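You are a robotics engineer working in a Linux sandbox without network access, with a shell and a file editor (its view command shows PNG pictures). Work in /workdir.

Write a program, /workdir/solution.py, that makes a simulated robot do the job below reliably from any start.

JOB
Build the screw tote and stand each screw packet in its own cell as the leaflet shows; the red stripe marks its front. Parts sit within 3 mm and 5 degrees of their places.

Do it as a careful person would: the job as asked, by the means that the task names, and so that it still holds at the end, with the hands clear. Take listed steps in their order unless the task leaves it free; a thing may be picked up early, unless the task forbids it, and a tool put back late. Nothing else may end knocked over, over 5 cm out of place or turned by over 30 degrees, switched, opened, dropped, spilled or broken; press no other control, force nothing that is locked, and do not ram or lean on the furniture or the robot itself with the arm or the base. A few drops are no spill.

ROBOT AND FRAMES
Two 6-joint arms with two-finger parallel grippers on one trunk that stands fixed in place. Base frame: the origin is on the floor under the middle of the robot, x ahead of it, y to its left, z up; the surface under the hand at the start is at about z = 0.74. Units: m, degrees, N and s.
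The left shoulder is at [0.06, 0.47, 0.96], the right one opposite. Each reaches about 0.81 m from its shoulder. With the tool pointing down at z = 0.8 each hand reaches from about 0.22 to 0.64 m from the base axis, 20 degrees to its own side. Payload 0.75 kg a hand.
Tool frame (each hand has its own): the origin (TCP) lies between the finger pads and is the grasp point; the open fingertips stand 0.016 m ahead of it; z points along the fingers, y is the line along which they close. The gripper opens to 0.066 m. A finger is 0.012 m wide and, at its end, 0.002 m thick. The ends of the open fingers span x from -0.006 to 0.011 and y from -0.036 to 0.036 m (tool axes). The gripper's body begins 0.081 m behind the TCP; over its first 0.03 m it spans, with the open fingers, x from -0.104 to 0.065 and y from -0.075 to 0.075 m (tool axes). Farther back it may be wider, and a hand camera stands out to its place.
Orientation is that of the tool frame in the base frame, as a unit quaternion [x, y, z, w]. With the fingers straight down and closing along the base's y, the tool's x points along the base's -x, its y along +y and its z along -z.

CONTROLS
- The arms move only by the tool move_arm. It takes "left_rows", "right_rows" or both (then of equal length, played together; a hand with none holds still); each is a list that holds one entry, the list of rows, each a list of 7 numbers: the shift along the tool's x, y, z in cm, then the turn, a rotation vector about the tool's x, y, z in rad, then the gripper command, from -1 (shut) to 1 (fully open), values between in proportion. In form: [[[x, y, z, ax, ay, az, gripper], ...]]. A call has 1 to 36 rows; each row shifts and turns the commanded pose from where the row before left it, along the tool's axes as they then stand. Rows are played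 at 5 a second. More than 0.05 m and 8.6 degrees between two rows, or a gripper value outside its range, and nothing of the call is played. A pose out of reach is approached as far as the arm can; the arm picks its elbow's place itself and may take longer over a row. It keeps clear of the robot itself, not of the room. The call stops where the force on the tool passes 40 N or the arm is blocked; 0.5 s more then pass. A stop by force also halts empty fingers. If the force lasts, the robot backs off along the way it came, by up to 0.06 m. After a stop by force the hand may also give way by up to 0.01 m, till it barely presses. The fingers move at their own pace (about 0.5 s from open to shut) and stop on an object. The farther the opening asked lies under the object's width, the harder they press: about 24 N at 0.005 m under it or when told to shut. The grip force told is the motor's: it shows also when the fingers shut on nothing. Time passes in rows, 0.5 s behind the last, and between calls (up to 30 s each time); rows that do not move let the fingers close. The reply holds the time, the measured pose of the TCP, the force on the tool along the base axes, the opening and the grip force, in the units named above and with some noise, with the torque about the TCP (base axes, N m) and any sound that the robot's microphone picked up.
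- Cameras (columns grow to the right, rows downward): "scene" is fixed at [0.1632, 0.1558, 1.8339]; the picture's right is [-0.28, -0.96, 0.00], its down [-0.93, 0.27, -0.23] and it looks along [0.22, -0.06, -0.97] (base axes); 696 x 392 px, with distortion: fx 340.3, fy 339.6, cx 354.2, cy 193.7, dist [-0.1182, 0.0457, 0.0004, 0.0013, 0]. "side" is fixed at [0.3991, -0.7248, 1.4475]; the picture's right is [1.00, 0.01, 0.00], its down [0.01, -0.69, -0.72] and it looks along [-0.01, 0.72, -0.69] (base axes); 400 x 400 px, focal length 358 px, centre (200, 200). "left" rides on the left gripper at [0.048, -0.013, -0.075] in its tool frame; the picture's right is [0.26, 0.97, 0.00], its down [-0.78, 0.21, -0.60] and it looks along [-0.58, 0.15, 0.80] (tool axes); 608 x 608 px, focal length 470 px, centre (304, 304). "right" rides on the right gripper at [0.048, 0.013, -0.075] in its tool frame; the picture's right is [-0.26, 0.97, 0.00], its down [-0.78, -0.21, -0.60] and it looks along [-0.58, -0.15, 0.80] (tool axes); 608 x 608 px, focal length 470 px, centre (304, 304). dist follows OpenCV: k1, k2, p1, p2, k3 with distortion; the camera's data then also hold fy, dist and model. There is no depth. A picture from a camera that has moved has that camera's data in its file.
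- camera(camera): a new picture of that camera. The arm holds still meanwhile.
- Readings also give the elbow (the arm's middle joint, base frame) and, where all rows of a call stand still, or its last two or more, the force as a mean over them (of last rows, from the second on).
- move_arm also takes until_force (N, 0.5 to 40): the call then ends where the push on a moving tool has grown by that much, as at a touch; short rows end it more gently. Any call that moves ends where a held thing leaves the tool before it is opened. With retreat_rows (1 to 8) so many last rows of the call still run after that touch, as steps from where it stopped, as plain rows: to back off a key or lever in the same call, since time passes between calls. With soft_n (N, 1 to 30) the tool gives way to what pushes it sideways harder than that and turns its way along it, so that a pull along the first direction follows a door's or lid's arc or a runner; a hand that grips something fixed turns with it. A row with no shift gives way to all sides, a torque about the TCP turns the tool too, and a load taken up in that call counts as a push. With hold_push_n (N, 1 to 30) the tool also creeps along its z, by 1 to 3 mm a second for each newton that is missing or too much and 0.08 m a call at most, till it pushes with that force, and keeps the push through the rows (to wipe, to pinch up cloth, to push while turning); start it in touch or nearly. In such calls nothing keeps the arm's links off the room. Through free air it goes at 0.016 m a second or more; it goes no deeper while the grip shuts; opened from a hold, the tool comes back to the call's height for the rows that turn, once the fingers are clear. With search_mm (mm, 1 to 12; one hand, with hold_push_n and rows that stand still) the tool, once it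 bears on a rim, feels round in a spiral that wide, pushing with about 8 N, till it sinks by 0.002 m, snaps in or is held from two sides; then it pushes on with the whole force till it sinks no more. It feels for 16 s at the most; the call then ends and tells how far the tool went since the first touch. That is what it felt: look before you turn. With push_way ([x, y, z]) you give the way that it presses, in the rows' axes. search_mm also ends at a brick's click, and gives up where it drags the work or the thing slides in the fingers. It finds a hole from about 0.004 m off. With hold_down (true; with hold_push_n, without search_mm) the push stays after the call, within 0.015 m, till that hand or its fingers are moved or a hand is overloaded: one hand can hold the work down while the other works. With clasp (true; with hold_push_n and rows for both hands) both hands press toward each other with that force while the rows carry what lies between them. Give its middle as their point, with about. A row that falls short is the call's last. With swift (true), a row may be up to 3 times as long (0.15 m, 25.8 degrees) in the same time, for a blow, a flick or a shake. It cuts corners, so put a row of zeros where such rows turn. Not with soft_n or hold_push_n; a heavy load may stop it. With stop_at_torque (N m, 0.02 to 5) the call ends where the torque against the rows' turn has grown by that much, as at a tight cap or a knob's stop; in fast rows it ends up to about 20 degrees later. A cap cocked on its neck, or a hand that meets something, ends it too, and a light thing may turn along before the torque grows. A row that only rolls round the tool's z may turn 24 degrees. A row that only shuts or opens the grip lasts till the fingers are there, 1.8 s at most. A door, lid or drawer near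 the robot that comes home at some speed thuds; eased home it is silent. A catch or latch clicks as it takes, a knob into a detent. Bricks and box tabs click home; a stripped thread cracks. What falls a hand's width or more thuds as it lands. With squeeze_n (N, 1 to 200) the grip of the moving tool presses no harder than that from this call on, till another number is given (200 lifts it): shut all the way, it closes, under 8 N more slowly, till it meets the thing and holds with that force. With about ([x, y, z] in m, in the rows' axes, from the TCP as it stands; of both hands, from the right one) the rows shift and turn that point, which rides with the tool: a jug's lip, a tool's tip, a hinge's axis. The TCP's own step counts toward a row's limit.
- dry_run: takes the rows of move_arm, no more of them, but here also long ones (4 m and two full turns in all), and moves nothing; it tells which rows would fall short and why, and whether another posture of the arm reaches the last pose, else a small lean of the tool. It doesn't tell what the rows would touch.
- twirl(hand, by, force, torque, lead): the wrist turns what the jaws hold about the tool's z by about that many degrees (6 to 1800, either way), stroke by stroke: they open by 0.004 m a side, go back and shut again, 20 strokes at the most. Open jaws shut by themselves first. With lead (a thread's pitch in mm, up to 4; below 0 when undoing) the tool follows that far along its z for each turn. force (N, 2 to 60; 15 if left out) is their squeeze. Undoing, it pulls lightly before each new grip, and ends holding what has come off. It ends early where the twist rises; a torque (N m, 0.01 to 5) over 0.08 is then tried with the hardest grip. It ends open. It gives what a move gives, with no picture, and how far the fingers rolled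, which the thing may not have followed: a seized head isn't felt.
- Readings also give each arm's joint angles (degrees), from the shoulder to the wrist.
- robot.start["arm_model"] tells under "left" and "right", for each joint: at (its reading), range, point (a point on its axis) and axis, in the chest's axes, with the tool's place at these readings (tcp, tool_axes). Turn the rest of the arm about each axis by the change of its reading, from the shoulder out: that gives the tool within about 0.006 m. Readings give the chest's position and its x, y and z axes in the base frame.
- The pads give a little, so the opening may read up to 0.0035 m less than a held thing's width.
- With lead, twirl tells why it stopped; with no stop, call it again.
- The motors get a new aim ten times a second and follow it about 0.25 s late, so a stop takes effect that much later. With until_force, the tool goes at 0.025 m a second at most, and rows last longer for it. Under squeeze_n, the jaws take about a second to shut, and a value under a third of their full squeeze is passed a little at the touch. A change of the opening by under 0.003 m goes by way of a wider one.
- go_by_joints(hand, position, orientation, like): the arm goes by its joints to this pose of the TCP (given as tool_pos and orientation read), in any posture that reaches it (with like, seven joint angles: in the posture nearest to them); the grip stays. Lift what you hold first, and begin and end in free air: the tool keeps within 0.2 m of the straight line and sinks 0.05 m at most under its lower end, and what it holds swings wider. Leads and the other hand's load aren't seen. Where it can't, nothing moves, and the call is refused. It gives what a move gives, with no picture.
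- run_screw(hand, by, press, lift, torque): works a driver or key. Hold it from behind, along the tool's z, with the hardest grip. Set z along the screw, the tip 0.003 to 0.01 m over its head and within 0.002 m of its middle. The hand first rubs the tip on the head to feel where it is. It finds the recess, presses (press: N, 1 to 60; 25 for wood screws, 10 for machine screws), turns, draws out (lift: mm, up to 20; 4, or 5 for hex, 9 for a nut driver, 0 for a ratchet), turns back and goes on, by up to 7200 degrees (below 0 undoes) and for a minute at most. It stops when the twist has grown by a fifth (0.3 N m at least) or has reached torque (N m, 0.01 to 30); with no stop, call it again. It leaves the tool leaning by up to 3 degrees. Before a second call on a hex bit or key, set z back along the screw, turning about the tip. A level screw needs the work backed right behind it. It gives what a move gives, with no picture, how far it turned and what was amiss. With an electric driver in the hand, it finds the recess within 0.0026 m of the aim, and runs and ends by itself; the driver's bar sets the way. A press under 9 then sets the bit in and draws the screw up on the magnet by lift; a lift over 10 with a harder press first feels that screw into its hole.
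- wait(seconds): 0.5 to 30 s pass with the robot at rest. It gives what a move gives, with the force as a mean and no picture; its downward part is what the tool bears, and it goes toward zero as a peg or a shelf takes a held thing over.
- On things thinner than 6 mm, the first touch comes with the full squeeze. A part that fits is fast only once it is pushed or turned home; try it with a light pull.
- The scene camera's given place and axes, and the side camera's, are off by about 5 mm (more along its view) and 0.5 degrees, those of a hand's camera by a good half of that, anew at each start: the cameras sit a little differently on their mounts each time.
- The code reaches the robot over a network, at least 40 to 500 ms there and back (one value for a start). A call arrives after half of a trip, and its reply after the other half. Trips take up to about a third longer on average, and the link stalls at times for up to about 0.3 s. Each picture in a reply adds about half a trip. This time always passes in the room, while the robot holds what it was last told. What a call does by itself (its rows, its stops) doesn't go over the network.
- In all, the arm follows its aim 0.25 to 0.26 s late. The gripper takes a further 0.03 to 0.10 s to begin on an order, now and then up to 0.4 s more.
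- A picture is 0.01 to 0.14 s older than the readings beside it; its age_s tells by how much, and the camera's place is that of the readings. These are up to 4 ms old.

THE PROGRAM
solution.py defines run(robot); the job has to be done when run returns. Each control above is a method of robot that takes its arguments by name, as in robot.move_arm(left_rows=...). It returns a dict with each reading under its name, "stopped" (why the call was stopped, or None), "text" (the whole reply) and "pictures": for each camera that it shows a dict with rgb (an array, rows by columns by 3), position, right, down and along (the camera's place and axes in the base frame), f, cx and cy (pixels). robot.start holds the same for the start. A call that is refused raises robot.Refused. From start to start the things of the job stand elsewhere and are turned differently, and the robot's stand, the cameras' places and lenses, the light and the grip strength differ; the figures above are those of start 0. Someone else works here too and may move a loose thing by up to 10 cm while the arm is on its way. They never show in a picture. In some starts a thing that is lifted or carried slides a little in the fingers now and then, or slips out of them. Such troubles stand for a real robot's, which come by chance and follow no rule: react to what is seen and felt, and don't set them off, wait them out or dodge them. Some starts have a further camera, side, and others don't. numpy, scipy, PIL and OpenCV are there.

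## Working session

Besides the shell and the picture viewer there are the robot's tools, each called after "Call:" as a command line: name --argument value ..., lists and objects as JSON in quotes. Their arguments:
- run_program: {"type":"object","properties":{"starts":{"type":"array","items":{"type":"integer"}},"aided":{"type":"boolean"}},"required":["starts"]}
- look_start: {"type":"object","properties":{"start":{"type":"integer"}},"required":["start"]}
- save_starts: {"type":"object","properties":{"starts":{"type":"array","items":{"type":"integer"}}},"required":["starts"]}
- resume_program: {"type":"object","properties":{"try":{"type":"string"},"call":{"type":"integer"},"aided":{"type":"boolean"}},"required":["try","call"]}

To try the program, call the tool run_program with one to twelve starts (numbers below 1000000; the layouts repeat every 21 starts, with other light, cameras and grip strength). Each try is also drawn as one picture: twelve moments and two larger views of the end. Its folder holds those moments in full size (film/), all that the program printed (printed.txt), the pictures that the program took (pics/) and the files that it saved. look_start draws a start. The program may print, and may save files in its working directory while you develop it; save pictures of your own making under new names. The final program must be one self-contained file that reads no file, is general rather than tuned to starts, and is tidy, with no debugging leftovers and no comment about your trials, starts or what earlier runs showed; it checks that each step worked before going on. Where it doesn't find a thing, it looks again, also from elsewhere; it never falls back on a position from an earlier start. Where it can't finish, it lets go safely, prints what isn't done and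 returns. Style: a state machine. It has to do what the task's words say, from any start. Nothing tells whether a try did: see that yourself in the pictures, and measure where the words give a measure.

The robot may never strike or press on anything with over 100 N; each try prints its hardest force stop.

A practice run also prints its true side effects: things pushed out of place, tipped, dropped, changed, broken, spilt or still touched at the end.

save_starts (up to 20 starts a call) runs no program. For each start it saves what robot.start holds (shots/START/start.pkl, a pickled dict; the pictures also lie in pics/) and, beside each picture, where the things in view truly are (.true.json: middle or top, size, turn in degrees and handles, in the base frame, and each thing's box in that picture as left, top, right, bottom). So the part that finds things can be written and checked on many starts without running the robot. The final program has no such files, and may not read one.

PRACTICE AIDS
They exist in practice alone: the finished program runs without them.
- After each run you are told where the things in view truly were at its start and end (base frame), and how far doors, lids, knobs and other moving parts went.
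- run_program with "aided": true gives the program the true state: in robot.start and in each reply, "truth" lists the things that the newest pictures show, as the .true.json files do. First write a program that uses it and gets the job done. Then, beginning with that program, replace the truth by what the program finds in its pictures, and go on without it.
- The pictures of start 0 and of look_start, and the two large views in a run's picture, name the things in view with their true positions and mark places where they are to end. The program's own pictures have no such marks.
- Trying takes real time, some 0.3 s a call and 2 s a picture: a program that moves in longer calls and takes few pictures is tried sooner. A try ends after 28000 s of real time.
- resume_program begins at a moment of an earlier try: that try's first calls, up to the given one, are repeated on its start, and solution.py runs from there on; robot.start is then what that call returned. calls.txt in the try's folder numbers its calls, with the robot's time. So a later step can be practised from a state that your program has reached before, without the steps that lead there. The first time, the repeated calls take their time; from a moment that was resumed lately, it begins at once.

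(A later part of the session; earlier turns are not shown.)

```bash
cd /workdir && grep "ERR\|PLAN\|SEATED\|TROUBLE\|CRASH\|REPLY\|END" runs/021_start0/log.txt | cut -c1-250
```

```text
[1 0]   PLAN post right from [ 503. -139.  779.] to [261. -95. 758.] lean 0 0 at [ 0.  0. 30.] w 0.022 final True (np.float64(0.0), np.int64(0)) 0.3s
[15 284]   ERR post True [ 1.05  0.53 32.24 -0.46  0.27  0.65] sd [0.14 0.18 0.42 0.15 0.17 0.38]
[21 298]   ERR post True [-0.22  0.33  6.86 -1.02  0.51  0.24] sd [0.18 0.22 0.35 0.22 0.21 0.33]
[23 301]   ERR post True [-0.37  0.05 -0.08 -0.63  0.31  0.2 ] sd [0.15 0.18 0.31 0.17 0.16 0.29]
[26 306]   SEATED post [-0.28  0.27  0.03 -0.21  0.25 -0.29]
[31 317]   PLAN post right from [ 443. -193.  779.] to [384. -94. 758.] lean 0 0 at [ 0.  0. 30.] w 0.022 final True (np.float64(0.0), np.int64(0)) 0.2s
[40 338]   ERR post True [-0.27  1.31 31.21 -0.4   0.44  0.45] sd [0.2  0.19 0.41 0.16 0.22 0.4 ]
[44 350]   ERR post True [ 0.34 -0.01  6.69 -0.14 -0.22  0.3 ] sd [0.15 0.19 0.34 0.18 0.18 0.32]
[46 352]   ERR post True [-0.12 -0.05 -0.6  -0.25  0.2   0.26] sd [0.21 0.27 0.32 0.29 0.24 0.31]
[49 357]   SEATED post [-0.06 -0.22 -0.07 -0.55  0.31 -0.08]
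[49 357]   PLAN post right from [ 380. -259.  778.] to [258. 119. 758.] lean 15 15 at [ 0.  0. 30.] w 0.022 final True (np.float64(0.5), np.int64(0)) 0.3s
[61 384]   ERR post True [ 1.03  2.14 26.74 -0.12 -0.42  0.82] sd [0.28 0.5  0.54 0.59 0.2  0.29]
[64 391]   ERR post True [ 1.24  2.09 27.07 -0.24 -0.68  0.93] sd [0.24 0.38 0.31 0.4  0.22 0.28]
[71 405]   ERR post True [ 0.13 -0.26  5.97 -0.19 -0.14  0.25] sd [0.27 0.39 0.39 0.39 0.2  0.24]
[74 409]   ERR post True [-0.03 -0.16  1.56 -0.03 -0.12  0.03] sd [0.25 0.38 0.38 0.39 0.18 0.23]
[78 414]   SEATED post [ 0.   -0.17  0.56  0.17 -0.04  0.22]
[80 418]   PLAN post left from [293. 345. 779.] to [382. 121. 758.] lean 0 0 at [ 0.  0. 30.] w 0.022 final True (np.float64(0.0), np.int64(0)) 0.2s
[92 448]   ERR post True [ 0.32 -0.15 30.23  0.57  0.02 -0.95] sd [0.17 0.2  0.49 0.17 0.21 0.33]
[97 461]   ERR post True [-0.85  1.23 13.02 -1.99 -0.31  0.26] sd [0.21 0.25 0.54 0.21 0.24 0.34]
[102 470]   ERR post True [-1.78  3.59 24.87 -1.65 -0.23  0.61] sd [0.15 0.2  0.29 0.19 0.2  0.26]
[109 484]   ERR post True [ 0.25 -0.43  9.66  0.59  0.63  0.79] sd [0.16 0.25 0.31 0.18 0.2  0.26]
[112 488]   ERR post True [-0.7   0.61  0.32 -0.08 -0.02  0.12] sd [0.16 0.26 0.31 0.2  0.2  0.26]
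[116 494]   SEATED post [-0.41  0.13  0.25  0.21  0.06  0.01]
[116 494]   PLAN divider left from [516. 380. 775.] to [324.  45. 749.] lean 1 0 at [-13.   0.  40.] w 0.006 final True (np.float64(0.2), np.int64(0)) 0.2s
[128 527]   ERR divider True [-1.59 -0.83 27.43 -0.28  0.5  -0.05] sd [0.87 0.15 0.81 0.17 1.08 0.23]
[130 532]   ERR divider True [-1.42  0.37 27.56  0.08  0.17  0.22] sd [0.13 0.3  0.19 0.28 0.15 0.18]
[137 546]   ERR divider True [ 0.27 -0.21  3.22 -0.19 -0.06  0.07] sd [0.38 0.21 0.31 0.26 0.39 0.13]
[140 549]   ERR divider True [ 0.15 -0.52 -0.71 -0.11 -0.02  0.09] sd [0.37 0.2  0.31 0.26 0.4  0.13]
[144 554]   SEATED divider [ 0.17  0.15 -0.85  0.69  0.09  0.16]
[144 554]   PLAN divider left from [551. 399. 775.] to [323. -21. 749.] lean 1 0 at [13.  0. 40.] w 0.006 final True (np.float64(0.4), np.int64(0)) 0.2s
[159 594]   ERR divider True [ 0.12 -1.35 27.31 -2.22  0.38  0.04] sd [1.44 0.22 0.93 0.21 1.07 0.33]
[161 600]   ERR divider True [-0.07 -0.13 29.02 -1.28 -0.03  0.15] sd [0.13 0.35 0.2  0.34 0.18 0.23]
[168 613]   ERR divider True [-0.38 -0.27  2.71 -0.33 -0.01 -0.15] sd [0.42 0.43 0.35 0.48 0.44 0.16]
[171 616]   ERR divider True [ 0.55 -0.86 -0.98  0.55 -0.04 -0.13] sd [0.42 0.51 0.35 0.57 0.44 0.16]
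[175 622]   SEATED divider [ 0.36  0.19 -0.63  0.9   0.18  0.37]
[175 622]   PLAN long wall left from [375. 306. 770.] to [261.  12. 758.] lean 0 0 at [ 0.  0. 31.] w 0.006 final True (np.float64(0.0), np.int64(0)) 0.3s
[189 658]   ERR long wall True [-0.97 -1.4  61.46  0.13  0.42  0.4 ] sd [1.39 0.22 1.   0.21 1.17 0.26]
[191 667]   ERR long wall True [-0.74 -0.7  62.74  0.47  0.24  0.39] sd [0.22 0.33 0.23 0.38 0.19 0.27]
[197 679]   ERR long wall True [-1.69  0.37 35.64 -0.1   1.07 -0.33] sd [0.41 0.16 0.35 0.2  0.45 0.17]
[202 687]   ERR long wall True [ 0.81  1.19 -0.33  0.22  0.   -0.34] sd [0.61 0.32 0.39 0.43 0.46 0.16]
[206 693]   SEATED long wall [ 0.   -0.3  -0.27 -1.49 -0.17 -0.18]
[206 693]   PLAN long wall left from [410. 324. 770.] to [385.  11. 758.] lean 0 0 at [ 0.  0. 31.] w 0.006 final True (np.float64(0.0), np.int64(0)) 0.3s
[219 722]   ERR long wall True [-0.85 -2.53 62.15 -0.39 -0.13 -0.1 ] sd [1.39 0.2  1.   0.21 1.19 0.24]
[221 725]   ERR long wall True [-0.92 -1.99 63.71 -0.09 -0.02 -0.11] sd [0.21 0.37 0.17 0.41 0.14 0.24]
[228 739]   ERR long wall True [ 0.4  -1.43 38.04  0.06 -0.1  -0.22] sd [0.41 0.16 0.31 0.19 0.4  0.14]
[234 749]   ERR long wall True [ 0.91 -0.13  0.59  0.1   0.06 -0.29] sd [0.6  0.14 0.34 0.2  0.4  0.16]
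[238 754]   SEATED long wall [ 0.    0.28  0.23  0.52  0.08 -0.01]
[238 754]   PLAN short wall left from [445. 343. 770.] to [324. 118. 758.] lean 0 0 at [ 0.  0. 31.] w 0.006 final True (np.float64(0.0), np.int64(0)) 0.2s
[251 785]   ERR short wall True [-1.31 -0.14 61.28  0.02  0.1   0.09] sd [1.38 0.2  0.97 0.21 1.18 0.25]
[253 792]   ERR short wall True [-1.06  0.38 61.99 -0.11  0.11  0.06] sd [0.15 0.32 0.19 0.35 0.19 0.23]
[260 805]   ERR short wall True [-1.4  -0.82 37.03 -0.25  0.58  0.29] sd [0.39 0.13 0.31 0.18 0.41 0.14]
[266 815]   ERR short wall True [ 0.14 -1.17  0.39  0.29 -0.02 -0.05] sd [0.6  0.21 0.33 0.2  0.42 0.14]
[270 821]   SEATED short wall [-0.   -0.73  0.33  0.06  0.17  0.13]
[270 821]   PLAN short wall left from [481. 362. 770.] to [322. -96. 758.] lean 30 30 at [-15.   0.  31.] w 0.006 final True (np.float64(2.7), np.int64(0)) 0.3s
[283 853]   ERR short wall True [-4.48  0.82 56.85  0.5   1.62 -0.67] sd [0.79 0.19 0.75 0.25 0.75 0.26]
[285 858]   ERR short wall True [-6.1   1.93 56.77  0.39  2.78 -0.36] sd [0.14 0.32 0.18 0.33 0.21 0.29]
[292 871]   ERR short wall True [-4.14  0.16 37.5  -0.21  0.91  0.05] sd [0.39 0.16 0.35 0.19 0.4  0.16]
[298 882]   ERR short wall True [-0.95 -0.63  0.38  0.15 -0.11 -0.44] sd [0.6  0.16 0.34 0.26 0.48 0.21]
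[302 888]   SEATED short wall [-0.   -0.    0.14  0.6  -0.19 -0.15]
[302 888]   PLAN handle left from [587. 418. 806.] to [323.  11. 758.] lean 0 0 at [  0.   0. 104.] w 0.006 final True (np.float64(0.0), np.int64(0)) 0.1s
[315 918]   ERR handle True [-0.26 -1.67 61.18  0.    0.33 -0.38] sd [1.35 0.19 1.37 0.13 1.1  0.19]
[317 928]   ERR handle True [ 1.74 -0.35 62.26  0.07 -0.43 -0.3 ] sd [0.13 0.25 0.13 0.2  0.1  0.17]
[323 941]   ERR handle True [-5.84 -0.57 39.33 -0.05  2.85 -0.12] sd [0.68 0.16 0.32 0.11 0.37 0.13]
[326 945]   ERR handle True [-3.83  0.47 58.89  0.31  2.5  -0.02] sd [0.88 0.16 0.49 0.11 0.48 0.13]
[333 961]   ERR handle True [ 2.11  0.1  37.11  0.3  -0.39 -0.31] sd [0.77 0.26 0.31 0.16 0.4  0.14]
[338 970]   ERR handle True [-0.5  -0.85 -1.28 -1.37  1.79  0.43] sd [1.45 0.2  1.21 0.13 0.96 0.19]
[341 975]   ERR handle True [-1.48  0.8  55.84 -0.32 -0.16  0.43] sd [0.69 0.17 0.32 0.13 0.36 0.13]
[348 991]   ERR handle True [13.61  0.35 37.62 -0.05 -3.88 -0.25] sd [0.69 0.14 0.32 0.11 0.36 0.14]
[351 995]   ERR handle True [15.79  1.67 53.29  0.15 -4.08 -0.41] sd [0.7  0.16 0.31 0.1  0.37 0.12]
[357 1009]   ERR handle True [ 2.    0.03 36.53 -0.12 -0.32 -0.17] sd [0.78 0.2  0.31 0.12 0.41 0.14]
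[364 1022]   ERR handle True [ 0.78  0.71 -0.7  -0.2  -0.07 -0.1 ] sd [1.31 0.69 0.5  0.38 0.66 0.19]
[368 1027]   SEATED handle [-0.01 -0.21  0.29  1.26 -0.09  0.07]
[368 1027]   PLAN rail right from [ 500. -360.  748.] to [322. -96. 803.] lean 0 0 at [-20.   0.   8.] w 0.022 final True (np.float64(1.2), np.int64(0)) 0.1s
[381 1059]   ERR rail True [-1.07  0.71 35.24 -0.21 -0.01 -0.55] sd [0.61 0.36 0.87 0.76 0.52 0.22]
[384 1066]   ERR rail True [-1.31  1.12 36.91  0.11  0.61 -0.8 ] sd [0.19 0.41 0.28 0.45 0.18 0.25]
[389 1076]   ERR rail True [ 0.56 -1.47  9.38 -0.39 -0.88  0.51] sd [0.28 0.27 0.39 0.5  0.33 0.18]
[392 1080]   ERR rail True [ 0.82 -0.09  1.73 -0.16 -0.12  0.34] sd [0.27 0.25 0.38 0.5  0.33 0.17]
[396 1085]   SEATED rail [-0.36 -0.49  0.47 -0.3  -0.12  0.25]
[396 1085]   PLAN rail left from [360. 480. 748.] to [324. 119. 802.] lean 0 0 at [20.  0.  8.] w 0.022 final True (np.float64(1.5), np.int64(0)) 0.1s
[408 1110]   ERR rail True [ 1.02  0.7  37.71  0.42  0.03 -0.11] sd [0.62 0.35 0.87 0.74 0.5  0.22]
[411 1116]   ERR rail True [ 0.64  1.22 38.33  0.54 -0.22 -0.05] sd [0.12 0.27 0.2  0.5  0.18 0.24]
[418 1128]   ERR rail True [-0.12  0.31 13.9  -0.76  1.33 -0.06] sd [0.3  0.33 0.4  0.53 0.33 0.23]
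[423 1136]   ERR rail True [ 0.02 -0.83  1.21  0.09  0.22  0.07] sd [0.27 0.29 0.4  0.54 0.32 0.22]
[427 1142]   SEATED rail [ 0.03 -0.52  0.48  0.47 -0.14 -0.11]
[433 1158] TROUBLE no way is found to move the purple packet
[433 1158] CRASH Trouble('no way is found to move the purple packet') ['choose:self.thing, self.move = thing, self.planner.carry(thing, goals, rise=self.goals[0].entry + .015)', "carry:raise Trouble(f'no way is found to move the {thing.name}')"]
[433 1158] END real 1234
```

```bash
cd /workdir && ls && wc -l src/*
```

```text
build.py
cal1.pkl
cal1.py
cal2.py
cal3.py
dev.py
dims.py
ed.py
explib.py
fr1.pkl
fr1.py
fr2.py
fr3.py
geo1.py
geo2.py
mont.py
ortho.py
pics
plot.py
runs
shots
solution.py
src
start0
t1.py
t_dims.py
t_leaf.py
t_scene.py
t_track.py
v
vis0.py
x1.py
x2.py
   113 src/a_base.py
   200 src/b_parts.py
   146 src/c_belief.py
   319 src/d_vision.py
   251 src/e_arm.py
   231 src/f_room.py
   239 src/g_plan.py
   259 src/h_skills.py
   179 src/i_job.py
    27 src/x_draw.py
    70 src/y_log.py
  2034 total
```

```bash
cd /workdir && cat src/a_base.py src/b_parts.py src/c_belief.py
```

```text
"""Builds the screw tote and stands each screw packet in the cell that the leaflet gives it.

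One Kalman filter holds the poses of all things together with the errors of both arms and all
cameras, and is fed by fitting the known edges of the parts to the pictures. Grasps, views and
paths are planned against that model. A state machine (class Job) runs the work.
"""
import collections
import contextlib
import functools
import itertools
import math

import cv2
import numpy as np
from scipy.spatial.transform import Rotation

MM, DEG = 1e-3, math.pi / 180
TABLE_Z = 0.74
X, Y, Z = np.eye(3)
IDENTITY = np.eye(4)
RANDOM = np.random.default_rng(0)
norm = np.linalg.norm


class Trouble(Exception):
    """A step did not work."""


# ---------------------------------------------------------------------------------------------
# Poses: 4 x 4 matrices, or arrays of them
# ---------------------------------------------------------------------------------------------

def unit(v):
    return v / (norm(v, axis=-1, keepdims=True) + 1e-12)


def dot(a, b):
    return np.einsum('...i,...i->...', a, b)


def shift(v):
    v = np.asarray(v, float)
    pose = np.broadcast_to(IDENTITY, v.shape[:-1] + (4, 4)).copy()
    pose[..., :3, 3] = v
    return pose


def turn(rotation_vector):
    v = np.array(rotation_vector, float)
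    pose = shift(0 * v)
    pose[..., :3, :3] = Rotation.from_rotvec(v.reshape(-1, 3)).as_matrix().reshape(v.shape + (3,))
    return pose


def about(axis, angle):
    """The turn about the x (0), y (1) or z (2) axis."""
    pose = np.broadcast_to(IDENTITY, np.shape(angle) + (4, 4)).copy()
    i, j = (axis + 1) % 3, (axis + 2) % 3
    pose[..., i, i] = pose[..., j, j] = np.cos(angle)
    pose[..., j, i] = np.sin(angle)
    pose[..., i, j] = -pose[..., j, i]
    return pose


def motion(six):
    """The pose made of a shift and a rotation vector."""
    pose = turn(six[..., 3:])
    pose[..., :3, 3] = six[..., :3]
    return pose


def inverse(pose):
    return np.linalg.inv(pose)


def offset(start, end):
    """The shift and rotation vector, in the axes of start, that lead to end."""
    step = inverse(start) @ end
    return np.concatenate([step[..., :3, 3], Rotation.from_matrix(step[..., :3, :3]).as_rotvec()], -1)


def rotate(pose, vectors):
    return vectors @ np.swapaxes(pose[..., :3, :3], -1, -2)


def carry(pose, points):
    return rotate(pose, points) + (pose[..., None, :3, 3] if np.ndim(points) > 1 else pose[..., :3, 3])


def adjoint(pose):
    """Maps a small motion in the axes of pose to the same motion in the outer axes."""
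    out = np.zeros((6, 6))
    x, y, z = pose[:3, 3]
    out[:3, :3] = out[3:, 3:] = pose[:3, :3]
    out[:3, 3:] = np.array([[0, -z, y], [z, 0, -x], [-y, x, 0]]) @ pose[:3, :3]
    return out


def raised(pose, height):
    return shift(np.multiply.outer(height, Z)) @ pose


def heading(pose):
    return math.atan2(pose[1, 0], pose[0, 0])


def spread(millimetres, degrees):
    """Six standard deviations of a pose."""
    return np.r_[np.broadcast_to(millimetres, 3) * MM, np.broadcast_to(degrees, 3) * DEG]


def grid(*axes):
    return np.array(list(itertools.product(*axes)), float)
# ---------------------------------------------------------------------------------------------
# The kit: shapes (given in mm) and their places on the tote's floor
# ---------------------------------------------------------------------------------------------

# Lowest hue, highest hue and least saturation of each material.
TINTS = {'red': (-14, 13, .45), 'orange': (15, 33, .6), 'yellow': (41, 68, .5), 'green': (95, 160, .28),
         'blue': (205, 238, .33), 'purple': (248, 300, .28), 'pine': (31, 62, .25), 'brown': (15, 34, .27),
         'wood': (15, 55, .27)}
COLOURS = tuple(TINTS)[:6]
HALF_TURN = about(2, math.pi)


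def rectangle(half_x, half_y, x=0, y=0):
    return [(x - half_x, y - half_y), (x + half_x, y - half_y), (x + half_x, y + half_y), (x - half_x, y + half_y)]


def circle(radius, x=0, y=0):
    return [(x + radius * math.cos(a), y + radius * math.sin(a)) for a in np.arange(10) * 36 * DEG]


def mirrored(right_half):
    return list(right_half) + [(-x, y) for x, y in reversed(right_half)]


class Shape:
    """Edges to fit, tinted points to recognise, boxes to keep clear of and spots to pinch."""

    def __init__(self, kind, tint, symmetries=(), step=5):
        self.kind, self.tint, self.step = kind, tint, step
        self.turns = [IDENTITY, *symmetries]
        self.edges = np.zeros((0, 4, 3))    # point, tangent and the normals of the two faces
        self.radius = np.zeros(0)           # of the outline of a round peg
        self.segment = np.zeros(0, int)
        self.boxes = np.zeros((0, 2, 3))    # middle and half size
        self.paint = np.zeros((0, 3))
        self.paint_tint = np.zeros(0, int)
        self.pinches = []

    def edge(self, a, b, normal_a, normal_b, radius=0):
        a, b = np.array(a, float), np.array(b, float)
        length = norm(b - a)
        count = max(round(length / self.step), min(3, round(length / 2.5)), 1)
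        rows = [[(a + (b - a) * (i + .7) / (count + .4)) * MM, unit(b - a), normal_a, normal_b] for i in range(count)]
        self.edges = np.concatenate([self.edges, rows])
        self.radius = np.r_[self.radius, [radius * MM] * count]
        self.segment = np.r_[self.segment, [self.segment.max(initial=-1) + 1] * count]

    def prism(self, outline, low, high, axes=(X, Y, Z), caps=(-1, 1), sides=True):
        """The edges of an outline (anticlockwise; a hole's clockwise) drawn out along the third axis."""
        corners, up = np.array(outline, float) @ np.array(axes[:2]), axes[2]
        for a, b, c in zip(corners, np.roll(corners, -1, 0), np.roll(corners, -2, 0)):
            out, next_out = np.cross(unit(b - a), up), np.cross(unit(c - b), up)
            for cap in caps:
                level = up * (high if cap > 0 else low)
                self.edge(a + level, b + level, cap * up, out)
            if sides and np.cross(out, next_out) @ up > .9:
                self.edge(b + up * low, b + up * high, out, next_out)
        return self

    def hole(self, outline, low, high, caps=(1,), axes=(X, Y, Z)):
        return self.prism(outline[::-1], low, high, axes, caps, sides=False)

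    def tinted(self, points, tint):
        self.paint = np.concatenate([self.paint, points * MM])
        self.paint_tint = np.r_[self.paint_tint, [list(TINTS).index(tint)] * len(points)]
        return self

    def box(self, half_x, half_y, low, high, y=0, painted=True):
        middle, half = np.array([0, y, (low + high) / 2]), np.array([half_x, half_y, (high - low) / 2])
        self.boxes = np.concatenate([self.boxes, [[middle * MM, half * MM]]])
        counts = np.round(np.sqrt(half / 1.8)).astype(int)
        points = middle + half * grid(*[(2 * np.arange(n) + 1) / n - 1 for n in counts])
        return self.tinted(points, self.tint) if painted else self

    def block(self, half_x, half_y, low, high, caps=(-1, 1)):
        return self.prism(rectangle(half_x, half_y), low, high, caps=caps).box(half_x, half_y, low, high)

    def pinch(self, points, closing, width, cost=0.0):
        self.pinches += [(np.array(p) * MM, closing, width * MM, cost) for p in points]
        return self

    def add(self, other, at):
        edges = other.edges.copy()
        edges[:, 0] += at
        self.edges = np.concatenate([self.edges, edges])
        self.radius = np.r_[self.radius, other.radius]
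        self.segment = np.r_[self.segment, other.segment + self.segment.max(initial=-1) + 1]
        self.boxes = np.concatenate([self.boxes, other.boxes + [at, 0 * at]])
        return self.tinted((other.paint[other.paint[:, 2] > other.middle[2]] + at) / MM, other.tint)

    def corners(self):
        return (self.boxes[:, :1] + self.boxes[:, 1:] * grid(*[(-1, 1)] * 3)).reshape(-1, 3)

    def middle(self):
        return (self.corners.min(0) + self.corners.max(0)) / 2

    def size(self):
        return norm(self.corners - self.middle, axis=1).max()

    def symmetries(self):
        return shift(self.middle) @ np.array(self.turns) @ shift(-self.middle)

    def resting(self, attitude, spot, level=TABLE_Z):
        """The pose with this attitude whose middle is over the spot and whose foot is on the level."""
        height = level - rotate(attitude, self.corners - self.middle)[..., 2].min(-1)
        return shift(spot * [1, 1, 0] + np.multiply.outer(height, Z)) @ attitude @ shift(-self.middle)


POST_X, POST_Y, SLOT_X, CELL_X, CELL_Y = 107, 62, 33, 65.7, 29
TENON, POST_TOP, PEG_TOP, SLOT_DEPTH, RACK_FOOT, RACK_PITCH = 13.7, 44.3, 63.3, 9, 8, 40
HOLDER_HOLES, HOLDER_HEIGHT = (-82.5, -27.5, 27.5, 82.5), 20
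UPRIGHT = (X, Z, -Y)
ANY_WAY_UP = [about(axis, math.pi) for axis in range(3)]


def floor_shape():
    shape = Shape('floor', 'pine', step=7).prism(rectangle(125, 80), -14, 0, caps=(1,)).box(125, 80, -18, 0)
    for x, y in grid((-POST_X, POST_X), (-POST_Y, POST_Y)):
        shape.hole(rectangle(7.3, 7.3, x, y), 0, 0)
    for x in (-SLOT_X, SLOT_X):
        shape.hole(rectangle(3.3, 58.5, x), 0, 0)
    for a, b in itertools.pairwise([(-40, -80, 0), (-40, -69, 0), (40, -69, 0), (40, -80, 0)]):
        shape.edge(a, b, Z, Z)
    for y in (0, 20, 38):
        shape.pinch({(0, -y, -1.5), (0, y, -1.5)}, X, 2 * SLOT_X - 6.6, y / 200)
    return shape.tinted(grid(range(-35, 36, 10), (-77, -75, -73), [0]), 'red')


def post_shape():
    """The grooves face +x and +y."""
    gap, root = 3.5, 6
    body = [(-11, -11), (11, -11), (11, -gap), (root, -gap), (root, gap), (11, gap),
            (11, 11), (gap, 11), (gap, root), (-gap, root), (-gap, 11), (-11, 11)]
    shape = Shape('post', 'brown', step=4).prism(body, 0, POST_TOP).box(11, 11, 0, POST_TOP)
    shape.block(7, 7, -TENON, 0, caps=(-1,)).box(2.8, 2.8, POST_TOP, PEG_TOP)
    for radius in (-4, 4):
        shape.edge((0, 0, POST_TOP), (0, 0, PEG_TOP - 2), 0 * Z, 0 * Z, radius)
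    for closing in (X, Y):
        shape.pinch([(0, 0, 30)], closing, 22).pinch([(0, 0, 38), (0, 0, 8)], closing, 22, .6)
    for angle in np.arange(0, 180, 22.5) * DEG:
        shape.pinch([(0, 0, POST_TOP + 8)], rotate(about(2, angle), X), 8, 3)
    return shape


def board_shape(kind, tint, half, height, top=(), symmetries=ANY_WAY_UP):
    outline = mirrored([(half - 3, 0), (half, 3), (half, height - 3), (half - 3, height), *top])
    shape = Shape(kind, tint, symmetries).prism(outline, -3, 3, UPRIGHT, sides=False).box(half, 3, 0, height)
    for x in np.arange(13 if top else 0, half - 8, 15):
        shape.pinch({(side * x, 0, z) for side in (-1, 1) for z in (13, height - 13)}, Y, 6, (x / 45) ** 2)
    return shape


def handle_shape():
    outline = mirrored([(29.7, 0), (29.7, 22), (36.3, 22), (36.3, 0), (100, 0), (103, 3), (103, 44), (93, 44),
                        (63, 106), (49, 116)])
    shape = Shape('handle', 'brown', [HALF_TURN]).prism(outline, -3, 3, UPRIGHT, sides=False)
    for y, (z, normal) in itertools.product((-3, 3), ((73, Z), (98, -Z))):
        shape.edge((-28, y, z), (28, y, z), Y * y / 3, normal)
    shape.box(103, 3, 0, 44).box(85, 3, 44, 73).box(70, 3, 73, 98, painted=False).box(58, 3, 98, 116)
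    shape.pinch([(0, 0, 104)], Y, 6).pinch([(-30, 0, 104), (30, 0, 104)], Y, 6, .6)
    return shape.pinch([(side * x, 0, z) for side in (-1, 1) for x, z in ((56, 88), (70, 58), (88, 25))], Y, 6, 2)


def rail_shape():
    shape = Shape('rail', 'brown', ANY_WAY_UP).block(74, 11, 0, 16)
    for x in (-POST_Y, POST_Y):
        shape.hole(circle(4.8, x), 0, 16, caps=(-1, 1))
    for x in (0, -20, 20, -45, 45):
        shape.pinch([(x, 0, 8)], Y, 22, (x / 35) ** 2).pinch([(x, 0, 8)], Z, 16, (x / 35) ** 2)
    return shape


def packet_shape(colour):
    """The label faces -y."""
    shape = Shape('packet', colour).block(26, 21, 0, 66)
    shape.pinch([(0, y, 59) for y in (-9, 9)], X, 52, .5).pinch([(0, y, 54) for y in (-9, 9)], X, 52, .3)
    for z in (14, 33, 52):
        shape.pinch([(0, 0, z)], X, 52).pinch([(0, 0, z)], Y, 42)
    return shape


def holder_shape():
    shape = Shape('holder', 'pine', [HALF_TURN], step=7).block(105, 20, 0, HOLDER_HEIGHT)
    for x in HOLDER_HOLES:
        shape.hole(rectangle(8, 8, x), 0, HOLDER_HEIGHT)
    return shape.pinch([(0, 0, 10)], Y, 40).pinch([(-40, 0, 10), (40, 0, 10)], Y, 40, 1)


FLOOR, POST, HANDLE, RAIL, HOLDER = floor_shape(), post_shape(), handle_shape(), rail_shape(), holder_shape()
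LONG_WALL, SHORT_WALL = board_shape('long wall', 'pine', 100.5, 44), board_shape('short wall', 'pine', 55.5, 44)
DIVIDER = board_shape('divider', 'brown', 58, 53, [(3.3, 53), (3.3, 30)], [HALF_TURN])
PACKETS = {colour: packet_shape(colour) for colour in COLOURS}
RACK = Shape('rack', 'wood').box(50, 136, 0, 23)
RACK_SLOTS = [(shape, np.array([0, (i - 3) * RACK_PITCH, RACK_FOOT]) * MM) for i, shape in
              enumerate([LONG_WALL, LONG_WALL, SHORT_WALL, SHORT_WALL, DIVIDER, DIVIDER, HANDLE])]
FULL_RACK = functools.reduce(lambda rack, slot: rack.add(*slot), RACK_SLOTS, Shape('rack', 'wood').add(RACK, 0 * Z))
# ---------------------------------------------------------------------------------------------
# What is believed about the room and the robot: an extended Kalman filter over a tree of frames
# ---------------------------------------------------------------------------------------------

class Belief:
    def __init__(self):
        self.mean = np.zeros(0)
        self.cov = np.zeros((0, 0))

    def add(self, sigmas):
        start = len(self.mean)
        self.mean = np.r_[self.mean, np.zeros(6)]
        self.cov = np.pad(self.cov, (0, 6))
        self.cov[start:, start:] = np.diag(sigmas ** 2)
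        return slice(start, start + 6)

    def fade(self, slot, keep, sigmas):
        """Keeps that share of what is known of a variable."""
        self.mean[slot] *= keep
        self.cov[slot] *= keep
        self.cov[:, slot] *= keep
        self.cov[slot, slot] += np.diag(sigmas ** 2) * (1 - keep ** 2)

    def measure(self, jacobian, residual, sigmas):
        cross = self.cov @ jacobian.T
        gain = cross @ np.linalg.inv(jacobian @ cross + np.diag(np.square(sigmas)))
        self.mean += gain @ residual
        self.cov -= gain @ cross.T
        self.cov = (self.cov + self.cov.T) / 2


class Frame:
    """An uncertain pose within its parent frame, or within the room where it has none."""

    def __init__(self, belief, parent, anchor, sigmas):
        self.belief, self.parent, self.anchor = belief, parent, anchor
        self.slot = belief.add(sigmas)

    @property
    def local(self):
        return self.anchor @ motion(self.belief.mean[self.slot])

    @property
    def pose(self):
        return self.parent.pose @ self.local if self.parent else self.local

    def inherited(self):
        return self.parent.jacobian() if self.parent else np.zeros((6, len(self.belief.mean)))

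    def jacobian(self):
        """How the frame moves in the room with each variable of the belief."""
        out = self.inherited()
        out[:, self.slot] += adjoint(self.pose)
        return out

    def relative_jacobian(self, other):
        return adjoint(inverse(self.pose)) @ (self.jacobian() - (other.jacobian() if other else 0))

    def doubt(self, other=None):
        """The standard deviations of the pose against another frame."""
        jacobian = self.relative_jacobian(other)
        return np.sqrt(np.abs(np.diag(jacobian @ self.belief.cov @ jacobian.T)))

    def reset(self, parent, local, sigmas):
        self.parent, self.anchor = parent, local
        self.belief.fade(self.slot, 0, sigmas)

    def attach(self, parent):
        """From now on the frame moves with this parent."""
        pose, change, belief = self.pose, self.relative_jacobian(parent), self.belief
        belief.cov[self.slot] = change @ belief.cov
        belief.cov[:, self.slot] = belief.cov @ change.T
        belief.mean[self.slot] = 0
        self.parent, self.anchor = parent, inverse(parent.pose) @ pose if parent else pose

    def loosen(self, sigmas, pivot=None):
        """Allows for a move of unknown direction, in the frame's own axes or those of a pivot."""
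        root = np.diag(sigmas) if pivot is None else adjoint(inverse(self.pose) @ pivot) * sigmas
        self.belief.cov[self.slot, self.slot] += root @ root.T

    def relabel(self, step):
        """Moves the frame by a known step in its own axes."""
        self.attach(self.parent)
        change, cov = adjoint(inverse(step)), self.belief.cov
        cov[self.slot] = change @ cov[self.slot]
        cov[:, self.slot] = cov[:, self.slot] @ change.T
        self.anchor = self.anchor @ step

    def pin(self, other, pose, sigmas, pivot=None):
        """Takes in that the frame is at this pose, which is tied to the other frame."""
        change = np.eye(6) if pivot is None else adjoint(inverse(pivot) @ self.pose)
        self.belief.measure(change @ self.relative_jacobian(other), change @ offset(self.pose, pose), sigmas)


class Thing(Frame):
    def __init__(self, belief, shape):
        super().__init__(belief, None, IDENTITY, spread(1, 1))
        self.shape = shape
        self.name = f'{shape.tint} packet' if shape.kind == 'packet' else shape.kind
        self.found = False      # its place is known at least roughly
        self.checked = False    # a hand's camera has seen it there
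        self.seat = None        # its place on the tote, once it sits there
        self.facing = np.zeros({'post': 4, 'packet': 2}.get(shape.kind, 1))     # votes for each way round

    @property
    def middle(self):
        return carry(self.pose, self.shape.middle)

    @property
    def facing_known(self):
        return len(self.facing) == 1 or self.facing[0] - self.facing[1:].max() >= 1


class Solids:
    """The boxes of some shapes at some poses."""

    def __init__(self, placed):
        placed = list(placed)
        poses = np.concatenate([pose @ shift(shape.boxes[:, 0]) for shape, pose in placed] + [np.zeros((0, 4, 4))])
        self.half = np.concatenate([shape.boxes[:, 1] for shape, _ in placed] + [np.zeros((0, 3))])
        self.middle, self.inward = poses[:, :3, 3], inverse(poses)
        self.extent = dot(np.abs(poses[:, :3, :3]), self.half[:, None])

    @classmethod
    def of(cls, things):
        return cls((thing.shape, thing.pose) for thing in things)

    def near(self, points, margin):
        return ((self.middle - self.extent < points.max(0) + margin) &
                (self.middle + self.extent > points.min(0) - margin)).all(1)

    def distance(self, points, limit=.08):
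        """From each point to the nearest box, up to a limit; below zero inside one."""
        near = self.near(points, limit)
        beyond = np.abs(carry(self.inward[near], points)) - self.half[near, None]
        outside = np.maximum(beyond, 0)
        return (np.sqrt(dot(outside, outside)) + np.minimum(beyond.max(-1), 0)).min(0, initial=limit)

    def hide(self, eye, points):
        """Which of the points lie behind a box as seen from the eye."""
        near = self.near(np.vstack([points, eye]), 0)
        start, half = carry(self.inward[near], eye)[:, None], self.half[near, None] - .3 * MM
        way = carry(self.inward[near], points) - start + 1e-12
        first, second = (-half - start) / way, (half - start) / way
        enter, leave = np.minimum(first, second).max(-1), np.maximum(first, second).min(-1)
        return (np.maximum(enter, 0) < np.minimum(leave, 1)).any(0)
```

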